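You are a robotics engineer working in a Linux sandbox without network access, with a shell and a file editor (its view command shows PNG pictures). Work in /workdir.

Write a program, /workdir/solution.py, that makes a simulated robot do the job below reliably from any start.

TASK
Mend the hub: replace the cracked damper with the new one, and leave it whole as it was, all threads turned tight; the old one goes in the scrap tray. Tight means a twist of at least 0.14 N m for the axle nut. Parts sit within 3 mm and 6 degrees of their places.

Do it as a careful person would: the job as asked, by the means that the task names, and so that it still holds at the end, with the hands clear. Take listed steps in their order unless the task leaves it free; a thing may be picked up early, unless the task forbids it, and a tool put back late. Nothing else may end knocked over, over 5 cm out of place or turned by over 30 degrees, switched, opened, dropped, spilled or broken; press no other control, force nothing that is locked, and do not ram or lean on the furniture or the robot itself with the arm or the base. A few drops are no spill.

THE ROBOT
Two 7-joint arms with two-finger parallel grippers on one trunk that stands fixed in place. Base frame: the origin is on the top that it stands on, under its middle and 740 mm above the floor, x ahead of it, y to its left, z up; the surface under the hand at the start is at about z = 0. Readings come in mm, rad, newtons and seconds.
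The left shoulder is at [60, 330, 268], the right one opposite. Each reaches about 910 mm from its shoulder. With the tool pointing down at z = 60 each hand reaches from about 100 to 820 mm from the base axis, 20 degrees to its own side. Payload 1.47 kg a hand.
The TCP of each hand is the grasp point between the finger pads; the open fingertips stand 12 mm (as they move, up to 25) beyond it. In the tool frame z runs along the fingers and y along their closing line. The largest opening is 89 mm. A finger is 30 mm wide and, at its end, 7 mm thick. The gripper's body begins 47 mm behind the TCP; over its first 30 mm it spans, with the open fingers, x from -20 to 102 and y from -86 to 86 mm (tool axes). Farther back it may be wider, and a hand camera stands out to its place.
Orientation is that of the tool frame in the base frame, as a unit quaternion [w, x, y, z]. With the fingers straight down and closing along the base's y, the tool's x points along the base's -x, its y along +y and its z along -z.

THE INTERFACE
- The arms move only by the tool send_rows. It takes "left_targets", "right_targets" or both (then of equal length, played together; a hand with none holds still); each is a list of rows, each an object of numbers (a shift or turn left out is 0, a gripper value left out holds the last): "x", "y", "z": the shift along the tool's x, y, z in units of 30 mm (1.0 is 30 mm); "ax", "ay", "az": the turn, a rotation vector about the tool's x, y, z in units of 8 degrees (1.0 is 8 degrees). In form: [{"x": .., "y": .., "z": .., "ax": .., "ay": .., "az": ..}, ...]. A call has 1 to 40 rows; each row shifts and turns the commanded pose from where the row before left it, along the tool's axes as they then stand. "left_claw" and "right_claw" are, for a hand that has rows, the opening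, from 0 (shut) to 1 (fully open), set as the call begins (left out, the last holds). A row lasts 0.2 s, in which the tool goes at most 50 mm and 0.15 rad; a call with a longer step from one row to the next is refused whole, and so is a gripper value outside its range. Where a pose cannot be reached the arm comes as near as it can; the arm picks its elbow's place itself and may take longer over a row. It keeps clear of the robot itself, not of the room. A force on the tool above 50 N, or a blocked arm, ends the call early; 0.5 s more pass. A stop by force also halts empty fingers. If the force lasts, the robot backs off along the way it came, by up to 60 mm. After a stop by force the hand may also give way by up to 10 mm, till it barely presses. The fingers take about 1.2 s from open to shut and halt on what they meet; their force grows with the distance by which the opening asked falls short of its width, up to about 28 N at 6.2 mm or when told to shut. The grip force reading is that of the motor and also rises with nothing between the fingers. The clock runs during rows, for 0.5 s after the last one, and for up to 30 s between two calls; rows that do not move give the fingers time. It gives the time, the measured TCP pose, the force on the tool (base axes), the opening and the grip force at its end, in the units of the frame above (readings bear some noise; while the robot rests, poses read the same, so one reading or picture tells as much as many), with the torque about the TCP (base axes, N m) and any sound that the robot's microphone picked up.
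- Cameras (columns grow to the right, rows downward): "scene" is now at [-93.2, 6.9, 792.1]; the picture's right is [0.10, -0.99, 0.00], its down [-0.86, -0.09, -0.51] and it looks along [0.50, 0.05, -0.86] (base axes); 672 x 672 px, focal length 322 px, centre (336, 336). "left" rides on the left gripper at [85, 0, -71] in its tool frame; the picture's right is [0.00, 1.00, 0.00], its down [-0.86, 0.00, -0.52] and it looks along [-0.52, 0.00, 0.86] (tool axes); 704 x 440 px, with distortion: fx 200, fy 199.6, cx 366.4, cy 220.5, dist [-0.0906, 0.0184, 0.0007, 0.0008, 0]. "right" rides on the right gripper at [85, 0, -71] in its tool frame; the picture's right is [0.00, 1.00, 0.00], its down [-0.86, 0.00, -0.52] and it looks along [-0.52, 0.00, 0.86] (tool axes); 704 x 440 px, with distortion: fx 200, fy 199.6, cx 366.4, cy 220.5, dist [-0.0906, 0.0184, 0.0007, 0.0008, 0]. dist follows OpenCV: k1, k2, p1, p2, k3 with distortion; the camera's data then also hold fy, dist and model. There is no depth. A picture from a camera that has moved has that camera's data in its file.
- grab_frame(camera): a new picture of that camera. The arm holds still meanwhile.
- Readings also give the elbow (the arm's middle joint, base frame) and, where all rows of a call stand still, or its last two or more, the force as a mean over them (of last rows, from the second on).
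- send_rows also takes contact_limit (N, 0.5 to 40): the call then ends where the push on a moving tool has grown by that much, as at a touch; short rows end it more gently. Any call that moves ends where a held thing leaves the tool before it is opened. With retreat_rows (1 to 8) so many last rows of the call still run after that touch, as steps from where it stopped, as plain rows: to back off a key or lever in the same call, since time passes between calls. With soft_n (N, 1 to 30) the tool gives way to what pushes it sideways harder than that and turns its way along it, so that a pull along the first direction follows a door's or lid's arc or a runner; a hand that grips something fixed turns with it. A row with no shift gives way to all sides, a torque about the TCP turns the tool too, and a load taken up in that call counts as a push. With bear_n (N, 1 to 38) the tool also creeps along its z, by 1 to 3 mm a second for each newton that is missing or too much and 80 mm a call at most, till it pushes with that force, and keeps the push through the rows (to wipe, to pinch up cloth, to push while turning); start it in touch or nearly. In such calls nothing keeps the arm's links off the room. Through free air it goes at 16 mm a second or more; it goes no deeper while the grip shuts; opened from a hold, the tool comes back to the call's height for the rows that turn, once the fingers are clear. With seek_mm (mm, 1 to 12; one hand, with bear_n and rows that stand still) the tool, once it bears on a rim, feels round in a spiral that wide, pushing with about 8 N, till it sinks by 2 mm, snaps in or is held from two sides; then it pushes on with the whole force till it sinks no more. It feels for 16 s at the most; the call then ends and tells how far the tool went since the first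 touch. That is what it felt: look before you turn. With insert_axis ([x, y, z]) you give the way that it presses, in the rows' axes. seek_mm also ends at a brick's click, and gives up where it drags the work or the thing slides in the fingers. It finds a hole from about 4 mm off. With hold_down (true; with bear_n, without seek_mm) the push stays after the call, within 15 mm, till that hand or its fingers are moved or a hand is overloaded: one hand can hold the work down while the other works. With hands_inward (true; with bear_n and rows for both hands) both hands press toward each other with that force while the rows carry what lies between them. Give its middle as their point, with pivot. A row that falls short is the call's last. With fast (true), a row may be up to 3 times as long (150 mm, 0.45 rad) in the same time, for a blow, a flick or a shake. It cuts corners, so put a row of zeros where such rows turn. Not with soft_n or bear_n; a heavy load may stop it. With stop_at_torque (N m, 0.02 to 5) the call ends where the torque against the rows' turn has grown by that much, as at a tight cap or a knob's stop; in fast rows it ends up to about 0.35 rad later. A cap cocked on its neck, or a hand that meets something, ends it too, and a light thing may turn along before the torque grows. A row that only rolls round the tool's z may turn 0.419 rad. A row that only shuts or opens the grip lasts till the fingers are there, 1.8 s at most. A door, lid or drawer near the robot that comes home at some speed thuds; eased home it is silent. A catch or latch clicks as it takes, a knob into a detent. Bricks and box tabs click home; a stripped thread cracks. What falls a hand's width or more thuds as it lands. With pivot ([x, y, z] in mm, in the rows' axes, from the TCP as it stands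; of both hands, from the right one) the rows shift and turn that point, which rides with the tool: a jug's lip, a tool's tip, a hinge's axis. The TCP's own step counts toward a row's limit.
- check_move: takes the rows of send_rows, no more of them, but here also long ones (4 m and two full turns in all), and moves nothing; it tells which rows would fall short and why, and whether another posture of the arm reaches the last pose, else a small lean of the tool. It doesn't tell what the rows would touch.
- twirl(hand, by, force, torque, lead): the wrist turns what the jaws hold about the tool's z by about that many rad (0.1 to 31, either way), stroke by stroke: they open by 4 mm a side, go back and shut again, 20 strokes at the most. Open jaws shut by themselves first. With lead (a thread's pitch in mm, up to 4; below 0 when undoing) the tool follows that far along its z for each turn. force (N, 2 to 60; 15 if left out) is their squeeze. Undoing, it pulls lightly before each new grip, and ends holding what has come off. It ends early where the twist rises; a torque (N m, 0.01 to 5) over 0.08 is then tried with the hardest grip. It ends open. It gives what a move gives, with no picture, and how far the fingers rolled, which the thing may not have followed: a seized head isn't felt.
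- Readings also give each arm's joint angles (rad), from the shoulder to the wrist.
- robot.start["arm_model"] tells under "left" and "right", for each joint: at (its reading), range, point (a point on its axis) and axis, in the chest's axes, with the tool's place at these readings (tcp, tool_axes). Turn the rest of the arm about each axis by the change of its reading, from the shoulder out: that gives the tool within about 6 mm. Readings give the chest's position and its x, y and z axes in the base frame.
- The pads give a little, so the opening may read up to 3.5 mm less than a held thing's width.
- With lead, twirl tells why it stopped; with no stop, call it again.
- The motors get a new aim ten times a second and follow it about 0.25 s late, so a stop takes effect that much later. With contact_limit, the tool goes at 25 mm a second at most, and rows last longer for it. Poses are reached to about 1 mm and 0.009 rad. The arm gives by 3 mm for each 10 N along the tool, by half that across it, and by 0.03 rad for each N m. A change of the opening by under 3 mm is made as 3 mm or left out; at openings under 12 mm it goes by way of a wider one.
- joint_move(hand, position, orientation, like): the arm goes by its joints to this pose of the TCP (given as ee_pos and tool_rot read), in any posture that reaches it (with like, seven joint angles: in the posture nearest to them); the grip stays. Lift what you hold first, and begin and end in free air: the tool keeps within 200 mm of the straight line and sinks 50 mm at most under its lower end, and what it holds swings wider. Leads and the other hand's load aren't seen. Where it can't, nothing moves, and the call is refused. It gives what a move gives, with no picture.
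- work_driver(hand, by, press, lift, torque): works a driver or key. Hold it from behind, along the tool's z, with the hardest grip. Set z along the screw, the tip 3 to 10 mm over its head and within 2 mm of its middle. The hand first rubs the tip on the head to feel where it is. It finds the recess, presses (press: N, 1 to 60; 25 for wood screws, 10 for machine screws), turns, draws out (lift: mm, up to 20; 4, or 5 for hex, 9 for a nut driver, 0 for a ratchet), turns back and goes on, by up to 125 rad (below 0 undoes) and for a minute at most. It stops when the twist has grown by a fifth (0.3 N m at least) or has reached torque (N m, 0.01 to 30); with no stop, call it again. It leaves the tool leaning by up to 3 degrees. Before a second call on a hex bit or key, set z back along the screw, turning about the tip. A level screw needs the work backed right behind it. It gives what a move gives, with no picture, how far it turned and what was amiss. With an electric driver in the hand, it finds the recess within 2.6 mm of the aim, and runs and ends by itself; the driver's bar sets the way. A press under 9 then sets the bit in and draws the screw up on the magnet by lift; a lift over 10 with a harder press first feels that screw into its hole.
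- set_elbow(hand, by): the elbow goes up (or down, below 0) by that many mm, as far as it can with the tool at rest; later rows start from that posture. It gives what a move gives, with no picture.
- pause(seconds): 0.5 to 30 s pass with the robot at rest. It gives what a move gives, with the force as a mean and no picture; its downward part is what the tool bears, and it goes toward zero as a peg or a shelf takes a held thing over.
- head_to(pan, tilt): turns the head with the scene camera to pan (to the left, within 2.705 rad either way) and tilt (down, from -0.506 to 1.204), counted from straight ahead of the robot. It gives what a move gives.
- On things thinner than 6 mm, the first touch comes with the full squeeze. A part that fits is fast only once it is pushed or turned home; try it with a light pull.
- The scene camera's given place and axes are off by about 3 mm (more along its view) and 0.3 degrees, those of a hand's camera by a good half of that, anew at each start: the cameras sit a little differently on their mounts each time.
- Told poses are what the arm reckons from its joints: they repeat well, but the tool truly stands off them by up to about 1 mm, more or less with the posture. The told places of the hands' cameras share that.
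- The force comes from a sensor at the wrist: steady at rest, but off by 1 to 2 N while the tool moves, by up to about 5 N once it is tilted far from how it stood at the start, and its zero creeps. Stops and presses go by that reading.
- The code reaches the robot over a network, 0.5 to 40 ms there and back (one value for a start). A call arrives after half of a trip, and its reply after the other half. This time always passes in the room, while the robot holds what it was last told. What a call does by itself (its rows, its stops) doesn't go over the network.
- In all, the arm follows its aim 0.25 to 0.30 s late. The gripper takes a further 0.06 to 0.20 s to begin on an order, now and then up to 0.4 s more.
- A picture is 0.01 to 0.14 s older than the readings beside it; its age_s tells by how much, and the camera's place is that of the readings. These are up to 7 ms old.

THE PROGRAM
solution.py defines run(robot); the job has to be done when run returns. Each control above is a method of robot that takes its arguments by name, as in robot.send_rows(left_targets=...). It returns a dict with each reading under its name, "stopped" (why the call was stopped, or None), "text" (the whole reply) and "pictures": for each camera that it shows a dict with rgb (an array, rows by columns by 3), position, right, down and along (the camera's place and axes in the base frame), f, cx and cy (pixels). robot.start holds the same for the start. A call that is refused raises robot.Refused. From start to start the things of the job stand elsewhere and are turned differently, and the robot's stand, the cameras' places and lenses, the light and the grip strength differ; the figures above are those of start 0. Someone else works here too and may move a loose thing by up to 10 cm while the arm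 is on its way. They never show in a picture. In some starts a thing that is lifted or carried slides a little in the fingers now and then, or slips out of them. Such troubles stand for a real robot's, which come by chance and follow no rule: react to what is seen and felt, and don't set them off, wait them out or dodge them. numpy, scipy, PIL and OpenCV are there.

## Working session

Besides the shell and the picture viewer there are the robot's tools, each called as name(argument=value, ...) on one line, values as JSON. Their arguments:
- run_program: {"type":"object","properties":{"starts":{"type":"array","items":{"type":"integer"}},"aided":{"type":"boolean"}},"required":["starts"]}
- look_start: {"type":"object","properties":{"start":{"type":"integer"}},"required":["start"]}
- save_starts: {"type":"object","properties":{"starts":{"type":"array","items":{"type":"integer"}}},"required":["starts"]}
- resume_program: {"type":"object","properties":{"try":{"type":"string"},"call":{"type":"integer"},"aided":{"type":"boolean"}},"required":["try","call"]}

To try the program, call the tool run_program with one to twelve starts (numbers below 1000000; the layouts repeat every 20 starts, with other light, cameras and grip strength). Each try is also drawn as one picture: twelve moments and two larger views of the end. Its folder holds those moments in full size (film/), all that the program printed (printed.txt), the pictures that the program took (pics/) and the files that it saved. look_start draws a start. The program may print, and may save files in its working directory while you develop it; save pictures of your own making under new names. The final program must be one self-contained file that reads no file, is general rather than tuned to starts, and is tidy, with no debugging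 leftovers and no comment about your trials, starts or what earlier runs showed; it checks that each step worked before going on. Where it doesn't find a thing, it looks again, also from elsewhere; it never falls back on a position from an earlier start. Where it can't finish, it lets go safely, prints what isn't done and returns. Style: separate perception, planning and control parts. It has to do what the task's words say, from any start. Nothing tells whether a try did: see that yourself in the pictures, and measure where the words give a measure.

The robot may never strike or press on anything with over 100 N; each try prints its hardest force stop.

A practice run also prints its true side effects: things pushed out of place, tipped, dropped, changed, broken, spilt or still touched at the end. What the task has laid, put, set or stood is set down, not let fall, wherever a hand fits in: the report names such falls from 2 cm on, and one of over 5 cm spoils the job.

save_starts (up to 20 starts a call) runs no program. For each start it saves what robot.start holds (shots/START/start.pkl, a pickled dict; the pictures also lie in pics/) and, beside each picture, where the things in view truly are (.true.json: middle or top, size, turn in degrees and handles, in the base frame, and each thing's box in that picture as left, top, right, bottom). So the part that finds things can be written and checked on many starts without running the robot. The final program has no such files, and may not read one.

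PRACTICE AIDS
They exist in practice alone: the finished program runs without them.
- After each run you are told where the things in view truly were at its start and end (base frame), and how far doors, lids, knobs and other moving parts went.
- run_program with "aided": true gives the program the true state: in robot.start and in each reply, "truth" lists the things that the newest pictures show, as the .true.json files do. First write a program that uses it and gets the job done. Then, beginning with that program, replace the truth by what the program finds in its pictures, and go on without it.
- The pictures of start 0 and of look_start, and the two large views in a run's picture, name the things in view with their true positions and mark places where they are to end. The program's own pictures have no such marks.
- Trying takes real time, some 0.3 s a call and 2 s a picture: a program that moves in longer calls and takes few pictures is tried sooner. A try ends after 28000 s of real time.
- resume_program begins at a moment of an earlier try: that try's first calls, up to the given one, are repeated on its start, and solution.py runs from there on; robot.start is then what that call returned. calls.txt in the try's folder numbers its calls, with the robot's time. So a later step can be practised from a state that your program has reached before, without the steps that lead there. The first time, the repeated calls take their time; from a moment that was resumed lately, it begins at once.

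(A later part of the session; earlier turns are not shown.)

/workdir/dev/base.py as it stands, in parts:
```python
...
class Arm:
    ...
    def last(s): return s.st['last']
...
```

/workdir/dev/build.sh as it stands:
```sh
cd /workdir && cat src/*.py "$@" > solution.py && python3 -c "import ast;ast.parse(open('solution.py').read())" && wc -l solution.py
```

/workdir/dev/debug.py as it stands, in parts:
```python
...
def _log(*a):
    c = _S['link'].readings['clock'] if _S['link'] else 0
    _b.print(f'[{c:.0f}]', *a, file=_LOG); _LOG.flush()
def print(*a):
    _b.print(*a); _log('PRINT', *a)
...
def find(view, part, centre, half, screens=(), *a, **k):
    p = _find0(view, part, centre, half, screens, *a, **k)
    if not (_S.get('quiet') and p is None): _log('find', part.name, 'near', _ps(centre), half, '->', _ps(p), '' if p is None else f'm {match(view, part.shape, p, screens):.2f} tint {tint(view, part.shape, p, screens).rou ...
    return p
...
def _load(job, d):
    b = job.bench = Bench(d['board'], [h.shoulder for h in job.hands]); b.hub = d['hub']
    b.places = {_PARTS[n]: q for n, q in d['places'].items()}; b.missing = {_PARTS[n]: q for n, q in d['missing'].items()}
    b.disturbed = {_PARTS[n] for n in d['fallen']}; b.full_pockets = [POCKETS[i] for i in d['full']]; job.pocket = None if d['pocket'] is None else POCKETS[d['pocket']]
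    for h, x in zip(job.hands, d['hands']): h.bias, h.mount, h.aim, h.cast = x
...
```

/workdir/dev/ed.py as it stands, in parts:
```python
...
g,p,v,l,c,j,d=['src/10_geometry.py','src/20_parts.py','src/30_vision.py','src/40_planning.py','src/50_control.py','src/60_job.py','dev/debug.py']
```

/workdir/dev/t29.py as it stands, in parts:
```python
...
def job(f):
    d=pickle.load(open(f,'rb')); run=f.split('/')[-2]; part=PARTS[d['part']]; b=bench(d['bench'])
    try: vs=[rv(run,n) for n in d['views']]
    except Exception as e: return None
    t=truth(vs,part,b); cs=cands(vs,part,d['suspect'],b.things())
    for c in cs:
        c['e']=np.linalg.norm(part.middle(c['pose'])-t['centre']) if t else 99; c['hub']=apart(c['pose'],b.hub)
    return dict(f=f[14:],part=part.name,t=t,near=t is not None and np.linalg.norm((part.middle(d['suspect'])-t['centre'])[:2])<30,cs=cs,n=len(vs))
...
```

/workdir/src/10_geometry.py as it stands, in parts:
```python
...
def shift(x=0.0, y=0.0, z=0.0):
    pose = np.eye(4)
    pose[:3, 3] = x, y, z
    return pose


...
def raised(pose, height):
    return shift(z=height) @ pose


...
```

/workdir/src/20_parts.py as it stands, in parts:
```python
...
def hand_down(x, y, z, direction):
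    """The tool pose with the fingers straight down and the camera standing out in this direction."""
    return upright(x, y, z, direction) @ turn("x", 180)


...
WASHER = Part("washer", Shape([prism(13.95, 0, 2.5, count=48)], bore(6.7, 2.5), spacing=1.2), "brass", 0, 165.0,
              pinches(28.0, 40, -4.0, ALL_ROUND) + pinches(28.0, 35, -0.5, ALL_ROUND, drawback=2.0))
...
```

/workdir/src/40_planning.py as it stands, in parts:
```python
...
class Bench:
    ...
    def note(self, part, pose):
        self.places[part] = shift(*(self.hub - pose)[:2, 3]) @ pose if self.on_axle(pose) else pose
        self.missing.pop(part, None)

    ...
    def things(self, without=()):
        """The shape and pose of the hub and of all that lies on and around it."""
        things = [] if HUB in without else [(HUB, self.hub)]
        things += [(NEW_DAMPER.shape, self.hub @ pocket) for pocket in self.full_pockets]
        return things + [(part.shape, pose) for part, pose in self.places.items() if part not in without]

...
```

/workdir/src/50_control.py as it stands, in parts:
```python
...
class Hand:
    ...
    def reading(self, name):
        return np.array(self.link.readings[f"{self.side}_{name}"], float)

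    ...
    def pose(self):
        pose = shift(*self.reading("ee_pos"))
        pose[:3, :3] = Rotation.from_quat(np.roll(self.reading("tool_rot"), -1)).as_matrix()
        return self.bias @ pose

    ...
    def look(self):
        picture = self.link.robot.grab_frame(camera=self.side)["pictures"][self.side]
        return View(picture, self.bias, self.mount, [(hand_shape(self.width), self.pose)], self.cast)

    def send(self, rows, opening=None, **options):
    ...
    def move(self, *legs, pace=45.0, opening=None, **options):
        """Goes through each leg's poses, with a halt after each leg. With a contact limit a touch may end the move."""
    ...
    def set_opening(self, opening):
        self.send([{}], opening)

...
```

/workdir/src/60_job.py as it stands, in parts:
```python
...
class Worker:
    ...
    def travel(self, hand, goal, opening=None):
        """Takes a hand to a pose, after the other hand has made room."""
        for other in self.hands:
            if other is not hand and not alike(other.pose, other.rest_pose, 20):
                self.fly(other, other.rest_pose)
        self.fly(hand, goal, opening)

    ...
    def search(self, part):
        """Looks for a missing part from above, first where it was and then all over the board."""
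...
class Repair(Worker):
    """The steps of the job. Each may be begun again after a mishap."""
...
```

```bash
cd /workdir; awk '/^\[12(0[0-9]|1[0-9]|7[89]|8[0-9])\]/' runs/031_start15/log.txt | cut -c1-260; echo; awk '/^\[(7[0-9][0-9]|80[0-9])\]/' runs/031_start44/log.txt | grep -v -E "look|locate|suspects|saved" | cut -c1-230
```

```text
[1200]    . send_ r 30 {'right_claw': 1.0} (337.1,-469.3,82.5 h-150.2 t0.4) F [-0.3, 0.1, 0.1] Tz -0.01 w 88.9 J -0.9 -0.3 0.5 2.8 0.2 0.6 2.0 ez 562  
[1200] look 117 right (336.6,-470.1,82.5 h-150.2 t0.4)
[1200] locate washer lead [ 337. -470.   23.] (334.7,-469.3,16.2 h96.2 t16.4) mid [ 334.7 -469.    17.4] up [-0.28  0.03  0.96] tilt 16 m 0.95 TRUE 335,-469,11/17 h-158 t15 1s
[1200] plan (334.7,-469.3,16.2 h96.2 t16.4) ('right', '(334.6,-462.5,39.5 h-83.8 t16.4)', 28.0, 4.17)
[1206]    . send_ r 20 {'right_claw': 0.39325842696629215} (334.4,-448.2,82.4 h-83.9 t16.5) F [0.1, 0.4, -0.1] Tz -0.03 w 35.1 J -0.7 -0.4 0.5 2.9 -0.2 0.5 1.4 ez 557  
[1206] look 118 right (333.9,-449.0,82.4 h-83.9 t16.5)
[1206] find washer near (334.7,-469.3,16.2 h96.2 t16.4) 30 -> (334.5,-469.4,16.3 h96.0 t16.4) m 0.98 tint [0.   0.28] TRUE 335,-469,11/17 h-158 t15
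[1207]    . send_ r 1  (334.7,-450.5,75.1 h-83.8 t16.4) F [-0.1, 0.4, 0.3] Tz -0.02 w 35.1 J -0.7 -0.4 0.5 2.9 -0.2 0.5 1.4 ez 559  
[1207] look 119 right (334.2,-451.3,75.1 h-83.8 t16.4)
[1207] find washer near (334.5,-469.4,16.3 h96.0 t16.4) 30 -> (334.8,-469.7,16.3 h94.7 t16.4) m 0.98 tint [0.   0.26] TRUE 335,-469,11/17 h-158 t15
[1210]    . send_ r 8 {'contact_limit': 6} (336.2,-461.3,40.0 h-85.4 t16.5) F [0.2, -0.1, 0.9] Tz -0.03 w 35.1 J -1.0 -0.2 0.6 2.9 -0.5 0.3 1.6 ez 564 STOP stopped in row 8 (right hand): the force on the tool changed by as much as was asked; the  
[1211]    . send_ r 1 {'right_claw': 0.0} (338.3,-460.9,44.2 h-85.4 t16.6) F [-0.2, 5.3, 14.8] Tz -0.06 w 9.8 J -0.9 -0.2 0.6 2.9 -0.5 0.4 1.6 ez 564  
[1213]    . send_ r 1 {'right_claw': 0.39325842696629215} (337.9,-460.5,46.1 h-85.6 t16.5) F [-0.4, 0.2, 0.1] Tz 0.0 w 34.7 J -0.9 -0.2 0.6 2.9 -0.5 0.4 1.6 ez 564  
[1214]    . send_ r 3  (335.7,-449.0,82.8 h-85.7 t16.6) F [-0.2, 0.0, 0.3] Tz -0.03 w 34.7 J -0.7 -0.4 0.5 2.9 -0.2 0.5 1.4 ez 557  
[1214] PRINT Mishap: the fingers did not close well on the washer.
[1278]    . send_ r 27 {'right_claw': 1.0} (337.2,-469.1,74.0 h60.1 t0.4) F [-0.7, 0.3, 0.2] Tz 0.0 w 88.9 J 0.1 -0.3 -0.6 2.8 -0.3 0.6 -1.3 ez 562  
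[1278] look 131 right (336.7,-469.9,74.0 h60.1 t0.4)
[1278] locate washer lead [ 337. -470.   18.] (334.2,-467.9,12.3 h0.5 t0.0) mid [ 334.2 -467.9   13.5] up [0. 0. 1.] tilt 0 m 0.91 TRUE 335,-468,12/13 h-163 t0 1s
[1278] plan (334.2,-467.9,12.3 h0.5 t0.0) None
[1278] plan (334.2,-467.9,12.3 h0.5 t0.0) None
[1284]    . send_ r 19 {'right_claw': 0.0} (334.3,-484.4,82.1 h0.1 t20.0) F [-0.3, 0.2, -0.6] Tz 0.0 w 0.0 J -0.1 -0.1 -0.6 2.6 0.3 0.9 -0.9 ez 564  
[1285]    . send_ r 1  (335.3,-471.9,50.3 h0.1 t19.9) F [-0.9, 0.4, -0.1] Tz -0.03 w 0.0 J -0.1 -0.0 -0.6 2.6 0.4 0.8 -0.9 ez 562  
[1286]    . send_ r 5 {'contact_limit': 3} (335.3,-469.1,38.8 h0.2 t19.9) F [-0.6, 0.4, 0.7] Tz 0.0 w 0.0 J -0.1 0.0 -0.6 2.6 0.4 0.7 -1.0 ez 560 STOP stopped in row 5 (right hand): the force on the tool changed by as much as was asked; the  
[1288]    . send_ r 9 {'contact_limit': 15} (335.0,-482.1,38.7 h0.0 t20.4) F [-0.8, 1.8, 0.9] Tz 0.0 w 0.0 J -0.1 0.1 -0.6 2.6 0.5 0.8 -1.0 ez 558 STOP stopped in row 6 (right hand): the force on the tool changed by as much as was asked; the  
[1289]    . send_ r 1  (334.2,-497.7,80.5 h0.0 t19.9) F [-0.2, 0.2, 0.0] Tz 0.01 w 0.0 J -0.1 -0.1 -0.6 2.6 0.3 0.9 -0.9 ez 563  
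[1289] saved state at call 420 step 10

[702]    . send_ r 4 {'right_claw': 1.0} (281.8,-395.2,73.8 h-30.0 t0.3) F [0.6, -0.8, 0.2] Tz -0.02 w 88.8 J -0.5 -0.6 0.3 3.1 0.2 0.7 0.1 ez 540  
[706]    . send_ r 16 {'right_claw': 1.0} (282.0,-395.1,73.8 h90.1 t0.2) F [-0.1, -0.8, -0.3] Tz -0.03 w 88.8 J -0.1 -0.6 -0.2 3.1 -0.2 0.7 -1.7 ez 540  
[713]    . send_ r 30 {'right_claw': 1.0} (281.9,-395.7,73.9 h-150.0 t0.1) F [-0.2, -0.9, 0.2] Tz -0.01 w 88.8 J -0.8 -0.7 0.7 3.0 0.6 0.8 1.9 ez 518  
[713] plan (280.6,-393.5,12.2 h-0.4 t0.0) ('right', '(280.6,-393.5,36.5 h-0.4 t0.0)', 28.0, 2.97)
[719]    . send_ r 20 {'right_claw': 0.39325842696629215} (280.8,-393.7,81.9 h-0.1 t0.2) F [-0.3, -0.6, 0.0] Tz -0.04 w 35.2 J -0.4 -0.6 0.1 3.1 0.1 0.7 -0.4 ez 535  
[719] find washer near (280.6,-393.5,12.2 h-0.4 t0.0) 30 -> (280.7,-393.8,12.2 h-0.2 t0.0) m 0.93 tint [0.19 0.62] TRUE 280,-394,12/13 h-154 t0
[720]    . send_ r 1  (279.9,-392.9,73.2 h-0.3 t0.2) F [0.3, -0.4, 0.2] Tz -0.04 w 35.2 J -0.4 -0.6 0.1 3.1 0.1 0.7 -0.4 ez 540  
[720] find washer near (280.7,-393.8,12.2 h-0.2 t0.0) 30 -> (280.8,-394.0,12.2 h-0.1 t0.0) m 0.92 tint [0.21 0.65] TRUE 280,-394,12/13 h-154 t0
[722]    . send_ r 8 {'contact_limit': 6} (280.4,-393.7,36.7 h-0.3 t0.1) F [0.0, -0.8, 0.0] Tz -0.02 w 35.2 J -0.4 -0.4 0.1 3.1 0.1 0.5 -0.4 ez 558  
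[724]    . send_ r 1 {'right_claw': 0.0} (280.7,-394.1,37.4 h0.2 t0.1) F [-0.6, -1.6, 2.4] Tz -0.01 w 28.0 J -0.4 -0.4 0.1 3.1 0.1 0.5 -0.4 ez 558  
[724]    . send_ r 3  (280.1,-393.9,48.4 h0.2 t0.2) F [0.2, -0.6, -0.2] Tz -0.02 w 0.0 J -0.4 -0.5 0.1 3.1 0.1 0.5 -0.4 ez 553 STOP stopped in row 3 (right hand): the held thing left the tool; the commanded pose is now the 
[726]    . send_ r 1 {'right_claw': 0.39325842696629215} (279.8,-393.8,48.1 h0.2 t0.1) F [-0.1, -0.7, 0.1] Tz -0.02 w 34.7 J -0.4 -0.5 0.1 3.1 0.1 0.5 -0.4 ez 553  
[726] PRINT Mishap: the washer slipped out of the fingers.
[728]    . send_ r 10  (309.2,-460.3,331.0 h0.2 t0.2) F [-0.2, -0.7, -0.1] Tz -0.03 w 34.7 J -0.5 -0.7 -0.0 2.3 0.0 1.5 -0.5 ez 529  
[733]    . send_ l 14 {'left_claw': 1.0} (233.4,-118.8,227.1 h-90.0 t0.5) F [0.3, 0.2, -0.1] Tz -0.01 w 88.8 J 0.4 0.0 0.8 2.0 -0.0 1.1 -0.3 ez 559  
[733] hub True (234.8,-205.1,0.0 h0.0 t0.0) m 0.50 [([234.0, -205.0], -90.0)]
[733] ===== take off the washer
[737]    . send_ l 14  (309.4,458.9,332.0 h-0.1 t0.3) F [0.3, 0.1, -0.2] Tz -0.01 w 88.8 J -0.2 -0.7 -0.2 2.3 -0.1 1.5 -0.3 ez 527  
[738]    . send_ r 4 {'right_claw': 1.0} (305.8,-409.1,225.0 h-30.1 t0.3) F [0.0, -0.9, 0.0] Tz -0.02 w 88.8 J -0.5 -0.8 0.2 2.7 0.1 1.2 0.1 ez 511  
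[742]    . send_ r 4 {'right_claw': 1.0} (281.8,-385.7,64.3 h-30.1 t0.1) F [0.1, -1.0, -0.3] Tz -0.02 w 88.8 J -0.5 -0.6 0.3 3.1 0.3 0.6 0.1 ez 542  
[746]    . send_ r 16 {'right_claw': 1.0} (282.3,-386.1,63.9 h-150.0 t0.2) F [0.2, -1.0, -0.1] Tz -0.01 w 88.8 J -0.8 -0.6 0.7 3.0 0.6 0.7 2.0 ez 526  
[753]    . send_ r 34 {'right_claw': 1.0} (282.2,-386.1,63.3 h89.8 t0.2) F [-0.6, -0.8, -0.2] Tz -0.03 w 88.8 J -0.1 -0.6 -0.3 3.1 -0.2 0.6 -1.7 ez 544  
[753] plan (281.9,-386.4,12.4 h0.5 t0.0) ('right', '(281.9,-386.4,36.6 h0.5 t0.0)', 28.0, 2.94)
[758]    . send_ r 14 {'right_claw': 0.39325842696629215} (282.5,-386.5,81.2 h0.5 t0.2) F [-0.2, -0.8, 0.1] Tz -0.02 w 34.4 J -0.3 -0.6 0.1 3.1 0.1 0.7 -0.3 ez 536  
[758] find washer near (281.9,-386.4,12.4 h0.5 t0.0) 30 -> (281.9,-386.4,12.4 h0.7 t0.0) m 0.94 tint [0.2  0.63] TRUE 281,-386,12/13 h-151 t0
[759]    . send_ r 1  (281.7,-385.9,73.7 h0.6 t0.2) F [-0.1, -0.7, -0.1] Tz -0.02 w 34.4 J -0.3 -0.6 0.1 3.1 0.1 0.7 -0.3 ez 540  
[759] find washer near (281.9,-386.4,12.4 h0.7 t0.0) 30 -> (282.3,-386.4,12.3 h0.5 t0.0) m 0.94 tint [0.2  0.65] TRUE 281,-386,12/13 h-151 t0
[761]    . send_ r 8 {'contact_limit': 6} (282.3,-385.9,37.1 h0.6 t0.2) F [0.0, -0.8, -0.3] Tz -0.02 w 34.4 J -0.3 -0.4 0.1 3.1 0.1 0.5 -0.3 ez 558  
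[763]    . send_ r 1 {'right_claw': 0.0} (283.8,-386.1,39.6 h0.6 t0.4) F [-0.4, -0.7, -0.2] Tz -0.01 w 0.0 J -0.3 -0.4 0.1 3.1 0.1 0.5 -0.3 ez 558 STOP stopped in row 1 (right hand): the force on the tool passed its limit at 50 N 
[764]    . send_ r 1 {'right_claw': 0.39325842696629215} (283.8,-386.0,39.5 h0.6 t0.4) F [0.0, -1.2, -0.3] Tz -0.01 w 34.7 J -0.3 -0.4 0.1 3.1 0.1 0.5 -0.3 ez 558  
[766]    . send_ r 3  (283.5,-386.1,84.7 h0.6 t0.4) F [-0.1, -1.0, -0.3] Tz -0.03 w 34.7 J -0.3 -0.6 0.1 3.0 0.1 0.7 -0.3 ez 534  
[766] PRINT Mishap: the fingers did not close well on the washer.
[767]    . send_ r 6  (309.6,-461.1,331.6 h0.0 t0.4) F [0.1, -0.6, -0.3] Tz -0.02 w 34.7 J -0.4 -0.7 -0.0 2.3 -0.0 1.5 -0.5 ez 530  
[772]    . send_ l 14 {'left_claw': 1.0} (233.8,-118.5,224.8 h-90.2 t0.2) F [0.6, 0.0, 0.1] Tz -0.01 w 88.8 J 0.4 0.1 0.8 2.0 -0.1 1.1 -0.3 ez 558  
[772] hub True (234.7,-205.1,0.0 h0.0 t0.0) m 0.51 [([234.0, -205.0], -90.0)]
[772] ===== take off the washer
[775]    . send_ l 14  (309.6,461.6,331.9 h-0.1 t0.3) F [0.5, -0.1, 0.1] Tz -0.01 w 88.8 J -0.2 -0.7 -0.2 2.3 -0.1 1.5 -0.4 ez 528  
[777]    . send_ r 4 {'right_claw': 1.0} (308.4,-401.6,226.6 h-30.0 t0.2) F [0.0, -1.2, -0.3] Tz -0.02 w 88.8 J -0.5 -0.8 0.2 2.7 0.1 1.2 0.1 ez 512  
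[780]    . send_ r 4 {'right_claw': 1.0} (285.9,-393.6,75.2 h-30.0 t0.2) F [-0.1, -0.9, -0.4] Tz -0.01 w 88.8 J -0.5 -0.6 0.2 3.0 0.2 0.7 0.1 ez 540  
[784]    . send_ r 16 {'right_claw': 1.0} (286.1,-393.7,74.9 h90.0 t0.2) F [0.0, -0.9, 0.2] Tz -0.02 w 88.8 J -0.1 -0.6 -0.2 3.0 -0.2 0.7 -1.7 ez 541  
[791]    . send_ r 30 {'right_claw': 1.0} (286.3,-393.2,75.1 h-150.0 t0.2) F [-0.3, -0.4, -0.2] Tz -0.03 w 88.8 J -0.8 -0.7 0.7 3.0 0.6 0.8 1.9 ez 521  
[791] plan (283.5,-392.7,12.6 h-0.2 t0.0) ('right', '(283.5,-392.7,36.9 h-30.2 t0.0)', 28.0, np.float64(2.86))
[796]    . send_ r 16 {'right_claw': 0.39325842696629215} (284.0,-392.8,83.1 h-30.3 t0.3) F [-0.5, -1.1, 0.0] Tz -0.02 w 35.5 J -0.5 -0.6 0.2 3.0 0.2 0.7 0.1 ez 535  
[796] find washer near (283.5,-392.7,12.6 h-0.2 t0.0) 30 -> (284.1,-392.9,12.6 h0.1 t0.0) m 0.95 tint [0.18 0.63] TRUE 283,-393,12/13 h-158 t0
[797]    . send_ r 1  (285.0,-393.0,75.0 h-29.5 t0.2) F [-0.3, -1.0, 0.0] Tz -0.01 w 35.5 J -0.5 -0.6 0.2 3.0 0.2 0.7 0.1 ez 540  
[797] find washer near (284.1,-392.9,12.6 h0.1 t0.0) 30 -> (284.1,-392.9,12.5 h0.2 t0.0) m 0.95 tint [0.2  0.65] TRUE 283,-393,12/13 h-158 t0
[799]    . send_ r 8 {'contact_limit': 6} (284.4,-393.0,37.3 h-29.7 t0.2) F [0.1, -0.8, 0.2] Tz -0.01 w 35.5 J -0.5 -0.4 0.3 3.1 0.2 0.5 0.1 ez 558  
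[801]    . send_ r 1 {'right_claw': 0.0} (285.1,-393.1,38.9 h-29.7 t0.2) F [-0.7, -1.2, 4.3] Tz -0.02 w 0.0 J -0.5 -0.4 0.3 3.1 0.2 0.5 0.1 ez 558  
[803]    . send_ r 1 {'right_claw': 0.39325842696629215} (284.8,-393.0,38.8 h-29.7 t0.2) F [-0.2, -1.0, 0.3] Tz -0.03 w 34.7 J -0.5 -0.4 0.3 3.1 0.2 0.5 0.1 ez 558  
[804]    . send_ r 3  (284.5,-392.8,82.8 h-29.7 t0.2) F [-0.4, -0.3, -0.6] Tz -0.02 w 34.7 J -0.5 -0.6 0.2 3.0 0.2 0.7 0.1 ez 536  
[804] PRINT Mishap: the fingers did not close well on the washer.
[804] PRINT Stopped: too many mishaps. Not done: take off the washer; take off the collar; take off the sprocket carrier; find the cracked damper; put the cracked damper in the tray; fit the new damper; refit the sprocket carrier;
[806]    . send_ r 6  (309.1,-459.7,329.9 h-0.1 t0.3) F [-0.5, -1.0, -0.4] Tz -0.02 w 34.7 J -0.4 -0.7 -0.0 2.3 -0.0 1.5 -0.5 ez 529  
[808]    . send_ l 2  (309.6,458.7,330.7 h-0.1 t0.3) F [0.5, 0.0, -0.2] Tz -0.01 w 88.8 J -0.2 -0.7 -0.2 2.3 -0.1 1.5 -0.3 ez 527  
[808] real seconds 1034
```

```bash
cd /workdir; cat > dev/t34.py <<'EOF'
import glob,re
for f in sorted(glob.glob('runs/0[12-3]*/log.txt')):
    L=open(f).read().split('\n'); last=None
    for i,l in enumerate(L):
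        m=re.search(r'(find|confirm) washer near .*?-> \(([-\d.]+),([-\d.]+),([-\d.]+) h\S+ t([\d.]+)',l)
        if m: last=(i,float(m[4]),float(m[5]),m[2],m[3])
        if last and "_claw': 0.0}" in l and i-last[0]<4 and last[1]<14.5:
            def pr(l):
                m=re.search(r'\(([-\d.]+),([-\d.]+),([-\d.]+) h.*?F \[(.*?)\].* w ([\d.]+)',l)
                return f"z{m[3]} F{m[4].split(',')[2]} w{m[5]}{' STOP' if 'STOP' in l else ''}" if m else l[:40]
            print(f[5:16],last[1:],'|',pr(L[i-1]),'|',pr(l),'|',pr(L[i+1]),'|',pr(L[i+2]))
EOF
python3 dev/t34.py; grep -h -A3 "confirm washer" runs/026_start4[6-9]/log.txt | grep "claw': 0.0}" | cut -c1-140 | head; cat dev/ed.py
```

```text
019_start15 (12.2, 0.0, '324.8', '-438.1') | z36.2 F -0.1 w34.7 | z36.7 F 1.4 w27.7 | z53.4 F -0.6 w27.7 | z84.4 F -0.1 w27.7
019_start15 (12.3, 0.0, '318.4', '-441.2') | z36.6 F 0.1 w34.7 | z38.4 F 0.7 w0.0 STOP | z38.3 F -0.3 w34.7 | z83.8 F -0.2 w34.7
019_start15 (12.2, 0.0, '323.5', '-441.3') | z37.5 F 0.1 w34.7 | z37.1 F 0.0 w27.7 | z54.9 F -0.3 w27.7 | z224.8 F -0.1 w27.7
019_start16 (12.4, 0.0, '322.4', '-502.4') | z36.6 F 0.5 w35.3 | z37.2 F 2.0 w27.9 | z47.7 F -0.4 w0.0 STOP | z47.7 F -0.2 w34.9
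019_start16 (12.1, 0.0, '330.8', '-502.5') | z36.7 F 1.1 w35.3 | z37.3 F 1.9 w27.5 | z48.3 F -0.3 w0.0 STOP | z48.3 F -0.3 w34.9
019_start16 (12.3, 0.0, '340.9', '-503.4') | z36.6 F 0.5 w34.9 | z37.0 F 1.3 w27.5 | z53.2 F -0.4 w27.5 | z84.5 F -0.4 w27.5
019_start17 (12.7, 0.0, '306.8', '-314.9') | z36.7 F -1.4 w35.3 | z37.0 F -1.1 w28.1 | z54.3 F -1.6 w28.1 | z84.4 F -1.5 w28.1
023_start42 (12.4, 0.0, '312.7', '-413.7') | z36.6 F 1.2 w34.5 | z37.2 F 1.6 w28.0 | z54.6 F -0.5 w28.0 | z85.5 F -0.3 w28.0
026_start52 (12.0, 0.0, '266.9', '-346.5') | z36.6 F 0.8 w35.3 | z37.5 F 3.9 w27.9 | z53.8 F -0.1 w27.9 | z225.4 F -0.1 w27.9
031_start40 (12.6, 0.0, '323.3', '-395.1') | z37.0 F 1.4 w35.3 | z39.3 F 0.2 w0.0 STOP | z39.2 F -0.1 w34.7 | z84.8 F -0.5 w34.7
031_start40 (12.3, 0.0, '325.8', '-395.0') | z36.9 F 0.4 w35.3 | z37.6 F 1.9 w27.9 | z48.7 F -0.1 w0.0 STOP | z48.7 F -0.1 w34.7
031_start40 (12.4, 0.0, '319.8', '-395.5') | z37.0 F 0.8 w35.3 | z37.5 F 2.3 w27.9 | z53.9 F -0.3 w27.9 | z84.6 F -0.1 w27.9
031_start44 (12.2, 0.0, '280.8', '-394.0') | z36.7 F 0.0 w35.2 | z37.4 F 2.4 w28.0 | z48.4 F -0.2 w0.0 STOP | z48.1 F 0.1 w34.7
031_start44 (12.3, 0.0, '282.3', '-386.4') | z37.1 F -0.3 w34.4 | z39.6 F -0.2 w0.0 STOP | z39.5 F -0.3 w34.7 | z84.7 F -0.3 w34.7
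031_start44 (12.5, 0.0, '284.1', '-392.9') | z37.3 F 0.2 w35.5 | z38.9 F 4.3 w0.0 | z38.8 F 0.3 w34.7 | z82.8 F -0.6 w34.7
[272]    . send_ r 1 {'right_claw': 0.0} (235.3,-105.4,185.2 h30.3 t0.3) F [-1.5, 1.3, 0.1] Tz 0.02 w 27.7 J 1.3 -0.7 -0.4 2.7 -0.3 1.1 0.6 
[327]    . send_ r 1 {'right_claw': 0.0} (234.9,-155.2,186.3 h30.4 t0.2) F [0.2, 0.0, 0.6] Tz 0.01 w 27.5 J 1.2 -0.8 -0.4 2.8 -0.3 1.2 0.5 e
[270]    . send_ r 1 {'right_claw': 0.0} (235.0,-105.1,186.3 h30.0 t0.4) F [-0.2, -0.6, 0.4] Tz 0.01 w 27.6 J 1.3 -0.7 -0.4 2.7 -0.3 1.1 0.6
[265]    . send_ r 1 {'right_claw': 0.0} (233.8,-154.4,186.1 h29.7 t0.1) F [0.0, -0.2, 0.7] Tz 0.0 w 27.5 J 1.2 -0.8 -0.4 2.8 -0.3 1.2 0.5 e
import os; os.chdir('/workdir')
def sub(f, a, b, n=1):
    s=open(f).read(); assert s.count(a)>=1, (f,a); assert n!=1 or s.count(a)==1,(f,a,s.count(a)); open(f,'w').write(s.replace(a,b))
def between(f, a, b, new):
    s=open(f).read(); i=s.index(a); j=s.index(b,i) if b else len(s); open(f,'w').write(s[:i]+new+s[j:])
g,p,v,l,c,j,d=['src/10_geometry.py','src/20_parts.py','src/30_vision.py','src/40_planning.py','src/50_control.py','src/60_job.py','dev/debug.py']
```

```bash
cd /workdir; grep -E "saved state|find washer near .28" runs/031_start44/log.txt | tail -12 | cut -c1-150; ls dev
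```

```text
[694] saved state at call 228 step 2
[694] saved state at call 228 step 2
[719] find washer near (280.6,-393.5,12.2 h-0.4 t0.0) 30 -> (280.7,-393.8,12.2 h-0.2 t0.0) m 0.93 tint [0.19 0.62] TRUE 280,-394,12/13 h-154 t0
[720] find washer near (280.7,-393.8,12.2 h-0.2 t0.0) 30 -> (280.8,-394.0,12.2 h-0.1 t0.0) m 0.92 tint [0.21 0.65] TRUE 280,-394,12/13 h-154 t0
[733] saved state at call 248 step 2
[733] saved state at call 248 step 2
[758] find washer near (281.9,-386.4,12.4 h0.5 t0.0) 30 -> (281.9,-386.4,12.4 h0.7 t0.0) m 0.94 tint [0.2  0.63] TRUE 281,-386,12/13 h-151 t0
[759] find washer near (281.9,-386.4,12.4 h0.7 t0.0) 30 -> (282.3,-386.4,12.3 h0.5 t0.0) m 0.94 tint [0.2  0.65] TRUE 281,-386,12/13 h-151 t0
[772] saved state at call 268 step 2
[772] saved state at call 268 step 2
[796] find washer near (283.5,-392.7,12.6 h-0.2 t0.0) 30 -> (284.1,-392.9,12.6 h0.1 t0.0) m 0.95 tint [0.18 0.63] TRUE 283,-393,12/13 h-158 t0
[797] find washer near (284.1,-392.9,12.6 h0.1 t0.0) 30 -> (284.1,-392.9,12.5 h0.2 t0.0) m 0.95 tint [0.2  0.65] TRUE 283,-393,12/13 h-158 t0
base.py
build.sh
debug.py
debug_rec.py
drop.py
e1.py
e10.py
e11.py
e12.py
e13.py
e14.py
e15.py
e16.py
e17.py
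e18.py
e2.py
e3.py
e4.py
e5.py
e6.py
e7.py
e8.py
e9.py
ed.py
mont.py
pv.py
rec.sh
sh.sh
shapes0.py
show.sh
t1.py
t10.py
t11.py
t12.py
t13.py
t14.py
t15.py
t16.py
t17.py
t18.py
t19.py
t2.py
t20.py
t21.py
t22.py
t23.py
t24.py
t25.py
t26.py
t27.py
t28.py
t29.py
t3.py
t30.py
t31.py
t32.py
t33.py
t34.py
t35.py
t36.py
t4.py
t5.py
t6.py
t7.py
t8.py
t9.py
vis.py
```

```bash
cd /workdir; wc -l solution.py; ls runs | tail -3; ls runs/031_start44/state*.pkl | tail -5
```

```text
1644 solution.py
031_start40
031_start41
031_start44
runs/031_start44/state0191.pkl
runs/031_start44/state0203.pkl
runs/031_start44/state0228.pkl
runs/031_start44/state0248.pkl
runs/031_start44/state0268.pkl
```

```bash
cd /workdir; cat > dev/e19.py <<'EOF'

RESUME=('031_start44',268)
VARIANTS=[(0,0),(4,0),(8,0),(15,0),(4,24.5),(8,24.5),(-8,0)]*3
def _steps2(self):
    _S['job']=self; _load(self,_S['state'])
    return [('exp', partial(_exp,self))]
Repair.steps=_steps2
def _wt():
    return [t for t in _S['truth'] if t['name']=='axle washer' and 'centre' in t]
def _exp(job):
    bench=job.bench; hand=job.hands[0]; home=shift(330,-400,12)
    bench.note(WASHER, shift(284,-393,12.2))
    job.travel(hand, hand_down(284,-393,90,-30), 35)
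    for k,(press,close) in enumerate(VARIANTS):
        view=hand.look(); p=find(view,WASHER,shift(*bench.places[WASHER][:2,3],12),60,bench.things([WASHER]))
        if p is None: _log('RES lost', _wt()); return
        bench.note(WASHER,p)
        hand.move(hand_down(*p[:2,3],75,-30),opening=35)
        p=find(hand.look(),WASHER,p,30,bench.things([WASHER])); bench.note(WASHER,p)
        tool=hand_down(*p[:2,3],12+24.3,-30)
        if press==0: hand.move(tool,pace=5,contact_limit=6)
        else:
            hand.move(raised(tool,8)); hand.move(raised(tool,-8),pace=2,contact_limit=abs(press) if press>0 else 3)
        z0,f0=hand.pose[2,3],hand.reading('contact_force')[2]
        if press<0:
            hand.send([{}]*5,bear_n=-press); hand.send([{}]*7,close,bear_n=-press); hand.aim=hand.pose
        else: hand.set_opening(close)
        z1,f1,w1=hand.pose[2,3],hand.reading('contact_force')[2],hand.width
        ok=''
        try:
            hand.move(raised(hand.aim,20),pace=8); w2=hand.width
            hand.move(hand_down(330,-440,120,-10),hand_down(330,-400,60,-30),pace=32); w3=hand.width
        except Mishap as m: w2=w3=-1
        hand.look(); t=_wt()
        _log('RES',press,close,f'z{z0:.1f} F{f0:.1f} | z{z1:.1f} F{f1:.1f} w{w1} | {w2} {w3}',[(x['centre'][2]-round(hand.pose[2,3],1),x['tilt']) for x in t])
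        if w3>26.5 and t and t[0]['centre'][2]>20:
            hand.move(hand_down(330,-400,30,-30),pace=3,contact_limit=3); bench.note(WASHER,home)
        hand.set_opening(35); hand.move(raised(hand.aim,45),pace=15)
EOF
sh dev/build.sh dev/debug.py dev/e19.py
```

```text
1794 solution.py
```

resume_program(try="031_start44", call=268, aided=true)

```text
start 44: the program ran to its end; ended at 1059 s after 252 calls; force stops 2, the hardest at 50 N; side effects: none; picture: runs/032_start44/film.png
truly, at the start (base frame, mm): damper middle [169.0, -70.0, 24.0], turned 136.0 degrees; damper middle [262.0, -233.0, 100.0], turned -45.0 degrees; damper middle [206.0, -177.0, 100.0], turned 135.0 degrees; sprocket carrier middle [234.0, -205.0, 119.0], turned -90.0 degrees; axle collar middle [234.0, -205.0, 156.0], turned -90.0 degrees; axle washer middle [234.0, -205.0, 166.0], turned -90.0 degrees; axle nut middle [234.0, -205.0, 174.0], turned -90.0 degrees; cracked damper middle [206.0, -233.0, 100.0], turned -135.0 degrees; scrap tray top [322.0, 125.0, 16.0], turned -90.0 degrees; wheel hub middle [234.0, -205.0, 98.0], turned -90.0 degrees; hub leaflet middle [577.0, -513.0, 133.0], turned -91.0 degrees; scrap tray middle [322.0, 125.0, 26.0], turned -90.0 degrees; hub board middle [302.0, -205.0, 10.0], turned -90.0 degrees
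truly, at the end (base frame, mm): damper middle [170.0, -71.0, 24.0], turned 136.0 degrees; damper middle [206.0, -177.0, 100.0], turned 136.0 degrees; sprocket carrier middle [234.0, -205.0, 119.0], turned -89.0 degrees; axle collar middle [234.0, -205.0, 156.0], turned -89.0 degrees; axle washer middle [328.0, -399.0, 13.0], turned -129.0 degrees; axle nut middle [395.0, -249.0, 19.0], turned -180.0 degrees; scrap tray top [322.0, 125.0, 16.0], turned -90.0 degrees; blue work t-shirt middle [268.0, 343.0, 43.0], its own corners (two of the hem, then the upper outer ends) [[385.0, 309.0, 2.0], [315.0, 450.0, 2.0], [264.0, 421.0, 9.0], [293.0, 301.0, 1.0]], the middle of its top edge [201.0, 447.0, 5.0], 12% lying open; hub leaflet middle [577.0, -513.0, 133.0], turned -91.0 degrees; wheel hub middle [234.0, -205.0, 98.0], turned -90.0 degrees; red bullet plug middle [102.0, 566.0, 6.0], turned 180.0 degrees; hub board middle [302.0, -205.0, 10.0], turned -90.0 degrees
```

```bash
cd /workdir; grep RES runs/032_start44/log.txt | cut -c1-170; tail -3 runs/032_start44/log.txt | cut -c1-200
```

```text
[786] RES 0 0 z36.9 F-0.5 | z37.3 F1.3 w28.0 | 28.0 28.0 [(np.float64(-23.5), 0)]
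[799] RES 4 0 z36.6 F0.1 | z37.2 F1.7 w28.0 | 28.0 28.0 [(np.float64(-24.200000000000003), 0)]
[812] RES 8 0 z36.3 F0.6 | z37.1 F1.7 w28.0 | 28.0 28.0 [(np.float64(-23.700000000000003), 1)]
[826] RES 15 0 z36.7 F3.5 | z37.0 F4.1 w28.0 | 28.0 27.5 [(np.float64(-23.9), 0)]
[839] RES 4 24.5 z36.5 F0.3 | z37.0 F2.2 w27.5 | 27.5 27.5 [(np.float64(-24.0), 1)]
[853] RES 8 24.5 z36.4 F1.0 | z36.9 F1.1 w27.5 | 27.5 27.5 [(np.float64(-24.0), 0)]
[869] RES -8 0 z36.6 F0.6 | z36.8 F8.6 w27.5 | 27.5 27.5 [(np.float64(-23.299999999999997), 1)]
[882] RES 0 0 z36.5 F-0.4 | z37.0 F1.1 w27.5 | 27.5 27.5 [(np.float64(-23.9), 1)]
[895] RES 4 0 z36.7 F0.5 | z37.2 F1.3 w27.5 | 27.5 27.5 [(np.float64(-23.6), 1)]
[908] RES 8 0 z36.4 F0.5 | z36.9 F1.3 w27.5 | 27.5 27.5 [(np.float64(-24.0), 0)]
[922] RES 15 0 z36.6 F1.4 | z37.0 F1.7 w27.5 | 27.5 27.5 [(np.float64(-24.4), 0)]
[935] RES 4 24.5 z36.5 F0.1 | z37.0 F1.2 w27.5 | -1 -1 [(np.float64(-48.3), 0)]
[945] RES 8 24.5 z36.4 F1.4 | z36.8 F1.2 w27.5 | 27.5 27.5 [(np.float64(-23.9), 0)]
[962] RES -8 0 z36.4 F0.1 | z37.0 F7.8 w27.5 | 27.5 27.5 [(np.float64(-24.4), 0)]
[974] RES 0 0 z36.8 F-0.2 | z37.3 F1.8 w27.5 | 27.5 27.5 [(np.float64(-24.299999999999997), 0)]
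[987] RES 4 0 z36.5 F0.5 | z37.3 F1.8 w27.5 | -1 -1 [(np.float64(-82.7), 0)]
[996] RES 8 0 z36.5 F0.9 | z37.0 F1.8 w27.5 | -1 -1 [(np.float64(-35.9), 0)]
[1008] RES 15 0 z36.6 F1.5 | z37.0 F1.5 w27.5 | 27.5 27.5 [(np.float64(-24.1), 0)]
[1021] RES 4 24.5 z36.5 F0.4 | z36.9 F3.4 w27.5 | 27.5 27.5 [(np.float64(-23.1), 0)]
[1034] RES 8 24.5 z36.6 F0.2 | z37.0 F2.0 w27.5 | 27.5 27.5 [(np.float64(-23.5), 0)]
[1050] RES -8 0 z36.3 F0.6 | z36.8 F7.4 w27.5 | 27.5 27.5 [(np.float64(-23.799999999999997), 1)]
[1057]    . send_ r 6  (308.7,-460.2,329.7 h0.1 t0.4) F [-0.4, -0.8, -0.4] Tz -0.02 w 34.7 J -0.2 -0.7 -0.2 2.3 -0.1 1.5 -0.4 ez 526  
[1059]    . send_ l 2  (309.0,460.3,331.1 h-0.1 t0.2) F [0.7, 0.1, -0.2] Tz 0.0 w 88.8 J -0.2 -0.7 -0.2 2.3 -0.1 1.5 -0.4 ez 527  
[1059] real seconds 315
```

```bash
cd /workdir; grep -E "50 N|left the tool" -B2 runs/032_start44/log.txt | cut -c1-200; grep -c "50 N" runs/031_start44/log.txt; grep -E "50 N" -B3 runs/031_start40/log.txt | cut -c1-200
```

```text
[908] look 30 right (329.9,-400.4,60.0 h-30.0 t0.1)
[908] RES 8 0 z36.4 F0.5 | z36.9 F1.3 w27.5 | 27.5 27.5 [(np.float64(-24.0), 0)]
[911]    . send_ r 11 {'contact_limit': 3} (330.2,-400.8,37.0 h-29.9 t0.2) F [0.3, -1.2, -0.1] Tz -0.03 w 27.5 J -0.4 -0.2 0.1 2.9 0.1 0.4 0.2 ez 566 STOP stopped in row 11 (right hand): the force on 
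--
[932]    . send_ r 1 {'right_claw': 0.2752808988764045} (330.5,-400.1,37.1 h-30.0 t0.0) F [0.3, -1.6, 1.2] Tz -0.02 w 27.5 J -0.3 -0.2 0.1 2.9 0.1 0.4 0.2 ez 566  
[933]    . send_ r 3  (329.9,-399.5,56.5 h-30.0 t0.0) F [0.4, -0.9, -0.2] Tz -0.03 w 27.5 J -0.3 -0.3 0.1 2.9 0.1 0.5 0.2 ez 564  
[935]    . send_ r 7  (329.8,-400.6,61.4 h-29.8 t0.3) F [0.3, -1.3, -0.6] Tz -0.02 w 24.0 J -0.3 -0.3 0.1 2.9 0.1 0.5 0.2 ez 563 STOP stopped in row 7 (right hand): the held thing left the tool; the c
--
[984]    . send_ r 1 {'right_claw': 0.0} (329.8,-400.7,37.4 h-30.0 t0.2) F [-0.4, -2.7, 1.8] Tz -0.03 w 27.5 J -0.3 -0.2 0.1 2.9 0.0 0.4 0.2 ez 566  
[986]    . send_ r 3  (329.5,-400.7,56.2 h-30.0 t0.2) F [-0.1, -1.3, -0.4] Tz -0.03 w 27.5 J -0.3 -0.3 0.1 2.9 0.0 0.5 0.2 ez 564  
[987]    . send_ r 7  (329.5,-423.9,95.8 h-18.3 t0.2) F [0.2, -1.4, -0.1] Tz -0.04 w 0.0 J -0.3 -0.4 -0.0 2.9 -0.0 0.7 -0.0 ez 558 STOP stopped in row 6 (right hand): the held thing left the tool; the
--
[994]    . send_ r 9 {'contact_limit': 8} (330.8,-434.8,36.6 h-30.1 t0.2) F [-0.8, -1.3, 0.9] Tz -0.02 w 34.7 J -0.4 -0.2 -0.0 2.9 -0.0 0.4 0.2 ez 566 STOP stopped in row 8 (right hand): the force on 
[995]    . send_ r 1 {'right_claw': 0.0} (331.1,-434.6,37.1 h-29.5 t0.1) F [0.6, -0.3, 1.8] Tz -0.03 w 27.5 J -0.4 -0.2 -0.0 2.9 -0.0 0.4 0.2 ez 566  
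[996]    . send_ r 3  (330.7,-434.9,49.0 h-29.5 t0.1) F [-0.1, -1.2, -0.3] Tz -0.04 w 0.0 J -0.4 -0.2 -0.0 2.9 -0.0 0.5 0.2 ez 566 STOP stopped in row 3 (right hand): the held thing left the tool; the
1
[304] look 24 right (323.3,-395.0,73.4 h-90.6 t0.3)
[304] find washer near (323.3,-394.9,12.5 h-0.5 t0.0) 30 -> (323.3,-395.1,12.6 h-0.5 t0.0) m 0.98 tint [0.04 0.45] TRUE 323,-395,12/13 h-120 t0
[306]    . send_ r 8 {'contact_limit': 6} (323.6,-395.4,37.0 h-90.5 t0.2) F [0.5, 0.2, 1.4] Tz 0.01 w 35.3 J -0.6 -0.2 0.4 2.9 0.2 0.4 1.2 ez 564  
[308]    . send_ r 1 {'right_claw': 0.0} (323.4,-395.1,39.3 h-90.5 t0.4) F [0.0, 0.5, 0.2] Tz 0.03 w 0.0 J -0.6 -0.2 0.4 2.9 0.2 0.4 1.2 ez 564 STOP stopped in row 1 (right hand): the force on the too
```

```bash
cd /workdir; grep -n -i -B4 -A3 "forearm" runs/031_start10/log.txt | cut -c1-260 | head -50; grep -l -i "blocked" runs/0[123]*/log.txt
```

```text
300-[614] suspects cracked damper 15 ['(347.2,-131.7,45.6 h104.4 t51.6)'] TRUE 345,-143,5/33 h115 t124 41s
301-[645]    . send_ r 4  (394.1,-39.8,379.5 h30.1 t0.2) F [-0.4, 0.4, -0.3] Tz 0.01 w 88.3 J -1.7 0.1 2.4 1.7 -0.1 1.5 0.3 ez 564  
302-[646]    . send_ r 2  (440.0,-50.0,397.4 h30.0 t0.2) F [-0.7, -0.2, -0.1] Tz 0.0 w 88.3 J -1.7 -0.0 2.3 1.5 0.0 1.6 0.1 ez 560  
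303-[650]    . joint r 0 {'position': [440.0, -50.19999999999999, 397.9], 'orientation': [0, 1, 0, 0], 'like': [np.float64(0.63), 0, 0, 1.5, 0, 1.6, 0]} (439.9,-50.3,398.1 h0.1 t0.1) F [-0.4, 0.0, 0.2] Tz 0.0 w 88.3 J -1.6 -0.0 2.3 1.5 0.0 1.6 0.6 ez 561  
304:[653]    . send_ r 10  (315.0,-436.5,332.7 h0.2 t0.1) F [-0.3, 0.1, -0.1] Tz 0.0 w 88.3 J -2.2 1.1 2.5 2.3 -0.6 1.8 0.4 ez 428 STOP stopped in row 10 (right hand): the arm was blocked (forearm on something outside); the co ['the right forearm leant on some
305:[653] PRINT Mishap: the right hand did not get to its goal: stopped in row 10 (right hand): the arm was blocked (forearm on something outside); the commanded pose is now the measured one.
306-[655]    . set_e r 0 {'by': 200} (314.9,-436.7,332.6 h0.2 t0.2) F [-0.5, 0.1, 0.0] Tz 0.0 w 88.3 J -3.0 0.8 2.8 2.3 -0.3 1.5 -0.1 ez 514 STOP out of reach ['right : row 1', 'hardest press of base, trunk or arm so far: 42 N']
307-[656]    . send_ r 2  (315.0,-436.3,380.2 h0.2 t0.1) F [-0.4, 0.3, 0.1] Tz 0.0 w 88.3 J -2.8 0.8 2.7 2.2 -0.3 1.7 -0.0 ez 513  ['hardest press of base, trunk or arm so far: 42 N']
308-[658]    . send_ r 10  (440.1,-49.1,398.0 h0.1 t0.3) F [-0.4, 0.4, -0.3] Tz 0.0 w 88.3 J -2.0 -0.0 2.6 1.5 0.0 1.6 0.6 ez 560  ['hardest press of base, trunk or arm so far: 42 N']
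--
570-[1348]    . set_e r 0 {'by': 200} (215.0,-129.4,224.6 h-179.9 t0.2) F [-0.4, 0.5, -0.4] Tz 0.02 w 88.8 J 1.2 -0.8 -0.2 2.7 -0.2 1.2 -2.1 ez 508 STOP out of reach ['right : row 1', 'hardest press of base, trunk or arm so far: 42 N']
571-[1353]    . send_ r 21 {'right_claw': 1.0} (183.2,-268.7,224.5 h29.7 t0.3) F [-0.2, 0.7, -0.2] Tz 0.02 w 88.8 J 0.2 -1.4 0.1 2.9 0.1 1.6 -0.2 ez 371  ['hardest press of base, trunk or arm so far: 42 N']
572-[1353] look 117 right (183.6,-269.3,224.5 h29.7 t0.3)
573-[1357]    . send_ r 20 {'right_claw': 1.0} (183.3,-268.3,250.7 h-68.1 t0.2) F [-0.4, 0.7, -0.4] Tz 0.01 w 88.8 J 0.1 -1.4 0.2 2.8 0.2 1.7 1.4 ez 381 STOP out of reach ["right : row 14 (row 14: the arm would meet the robot's body; short by 2.0 mm and 0.122 
574:[1363]    . send_ r 30 {'right_claw': 1.0} (183.9,-268.9,287.5 h80.2 t0.4) F [-0.5, 0.9, -0.5] Tz 0.01 w 88.8 J 1.1 -1.4 -0.3 2.7 -0.3 1.8 -0.4 ez 381 STOP stopped in row 22 (right hand): the arm was blocked (forearm on something outside); the co ['the rig
575:[1363] PRINT Mishap: the right hand did not get to its goal: stopped in row 22 (right hand): the arm was blocked (forearm on something outside); the commanded pose is now the measured one.
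576-[1364]    . set_e r 0 {'by': 200} (183.9,-268.9,287.4 h80.2 t0.4) F [-0.3, 0.9, -0.3] Tz 0.0 w 88.8 J 0.8 -1.3 -0.1 2.7 -0.1 1.7 -0.7 ez 398 STOP out of reach ['right : row 1', 'hardest press of base, trunk or arm so far: 42 N']
577-[1365]    . send_ r 4 {'right_claw': 1.0} (191.4,-128.5,225.2 h59.9 t0.3) F [-0.4, 1.0, -0.5] Tz 0.01 w 88.8 J 0.7 -0.9 0.2 2.7 0.2 1.3 -0.2 ez 498  ['hardest press of base, trunk or arm so far: 42 N']
578-[1365] look 118 right (191.8,-129.1,225.2 h59.9 t0.3)
runs/013_start10/log.txt
runs/031_start10/log.txt
runs/031_start40/log.txt
```

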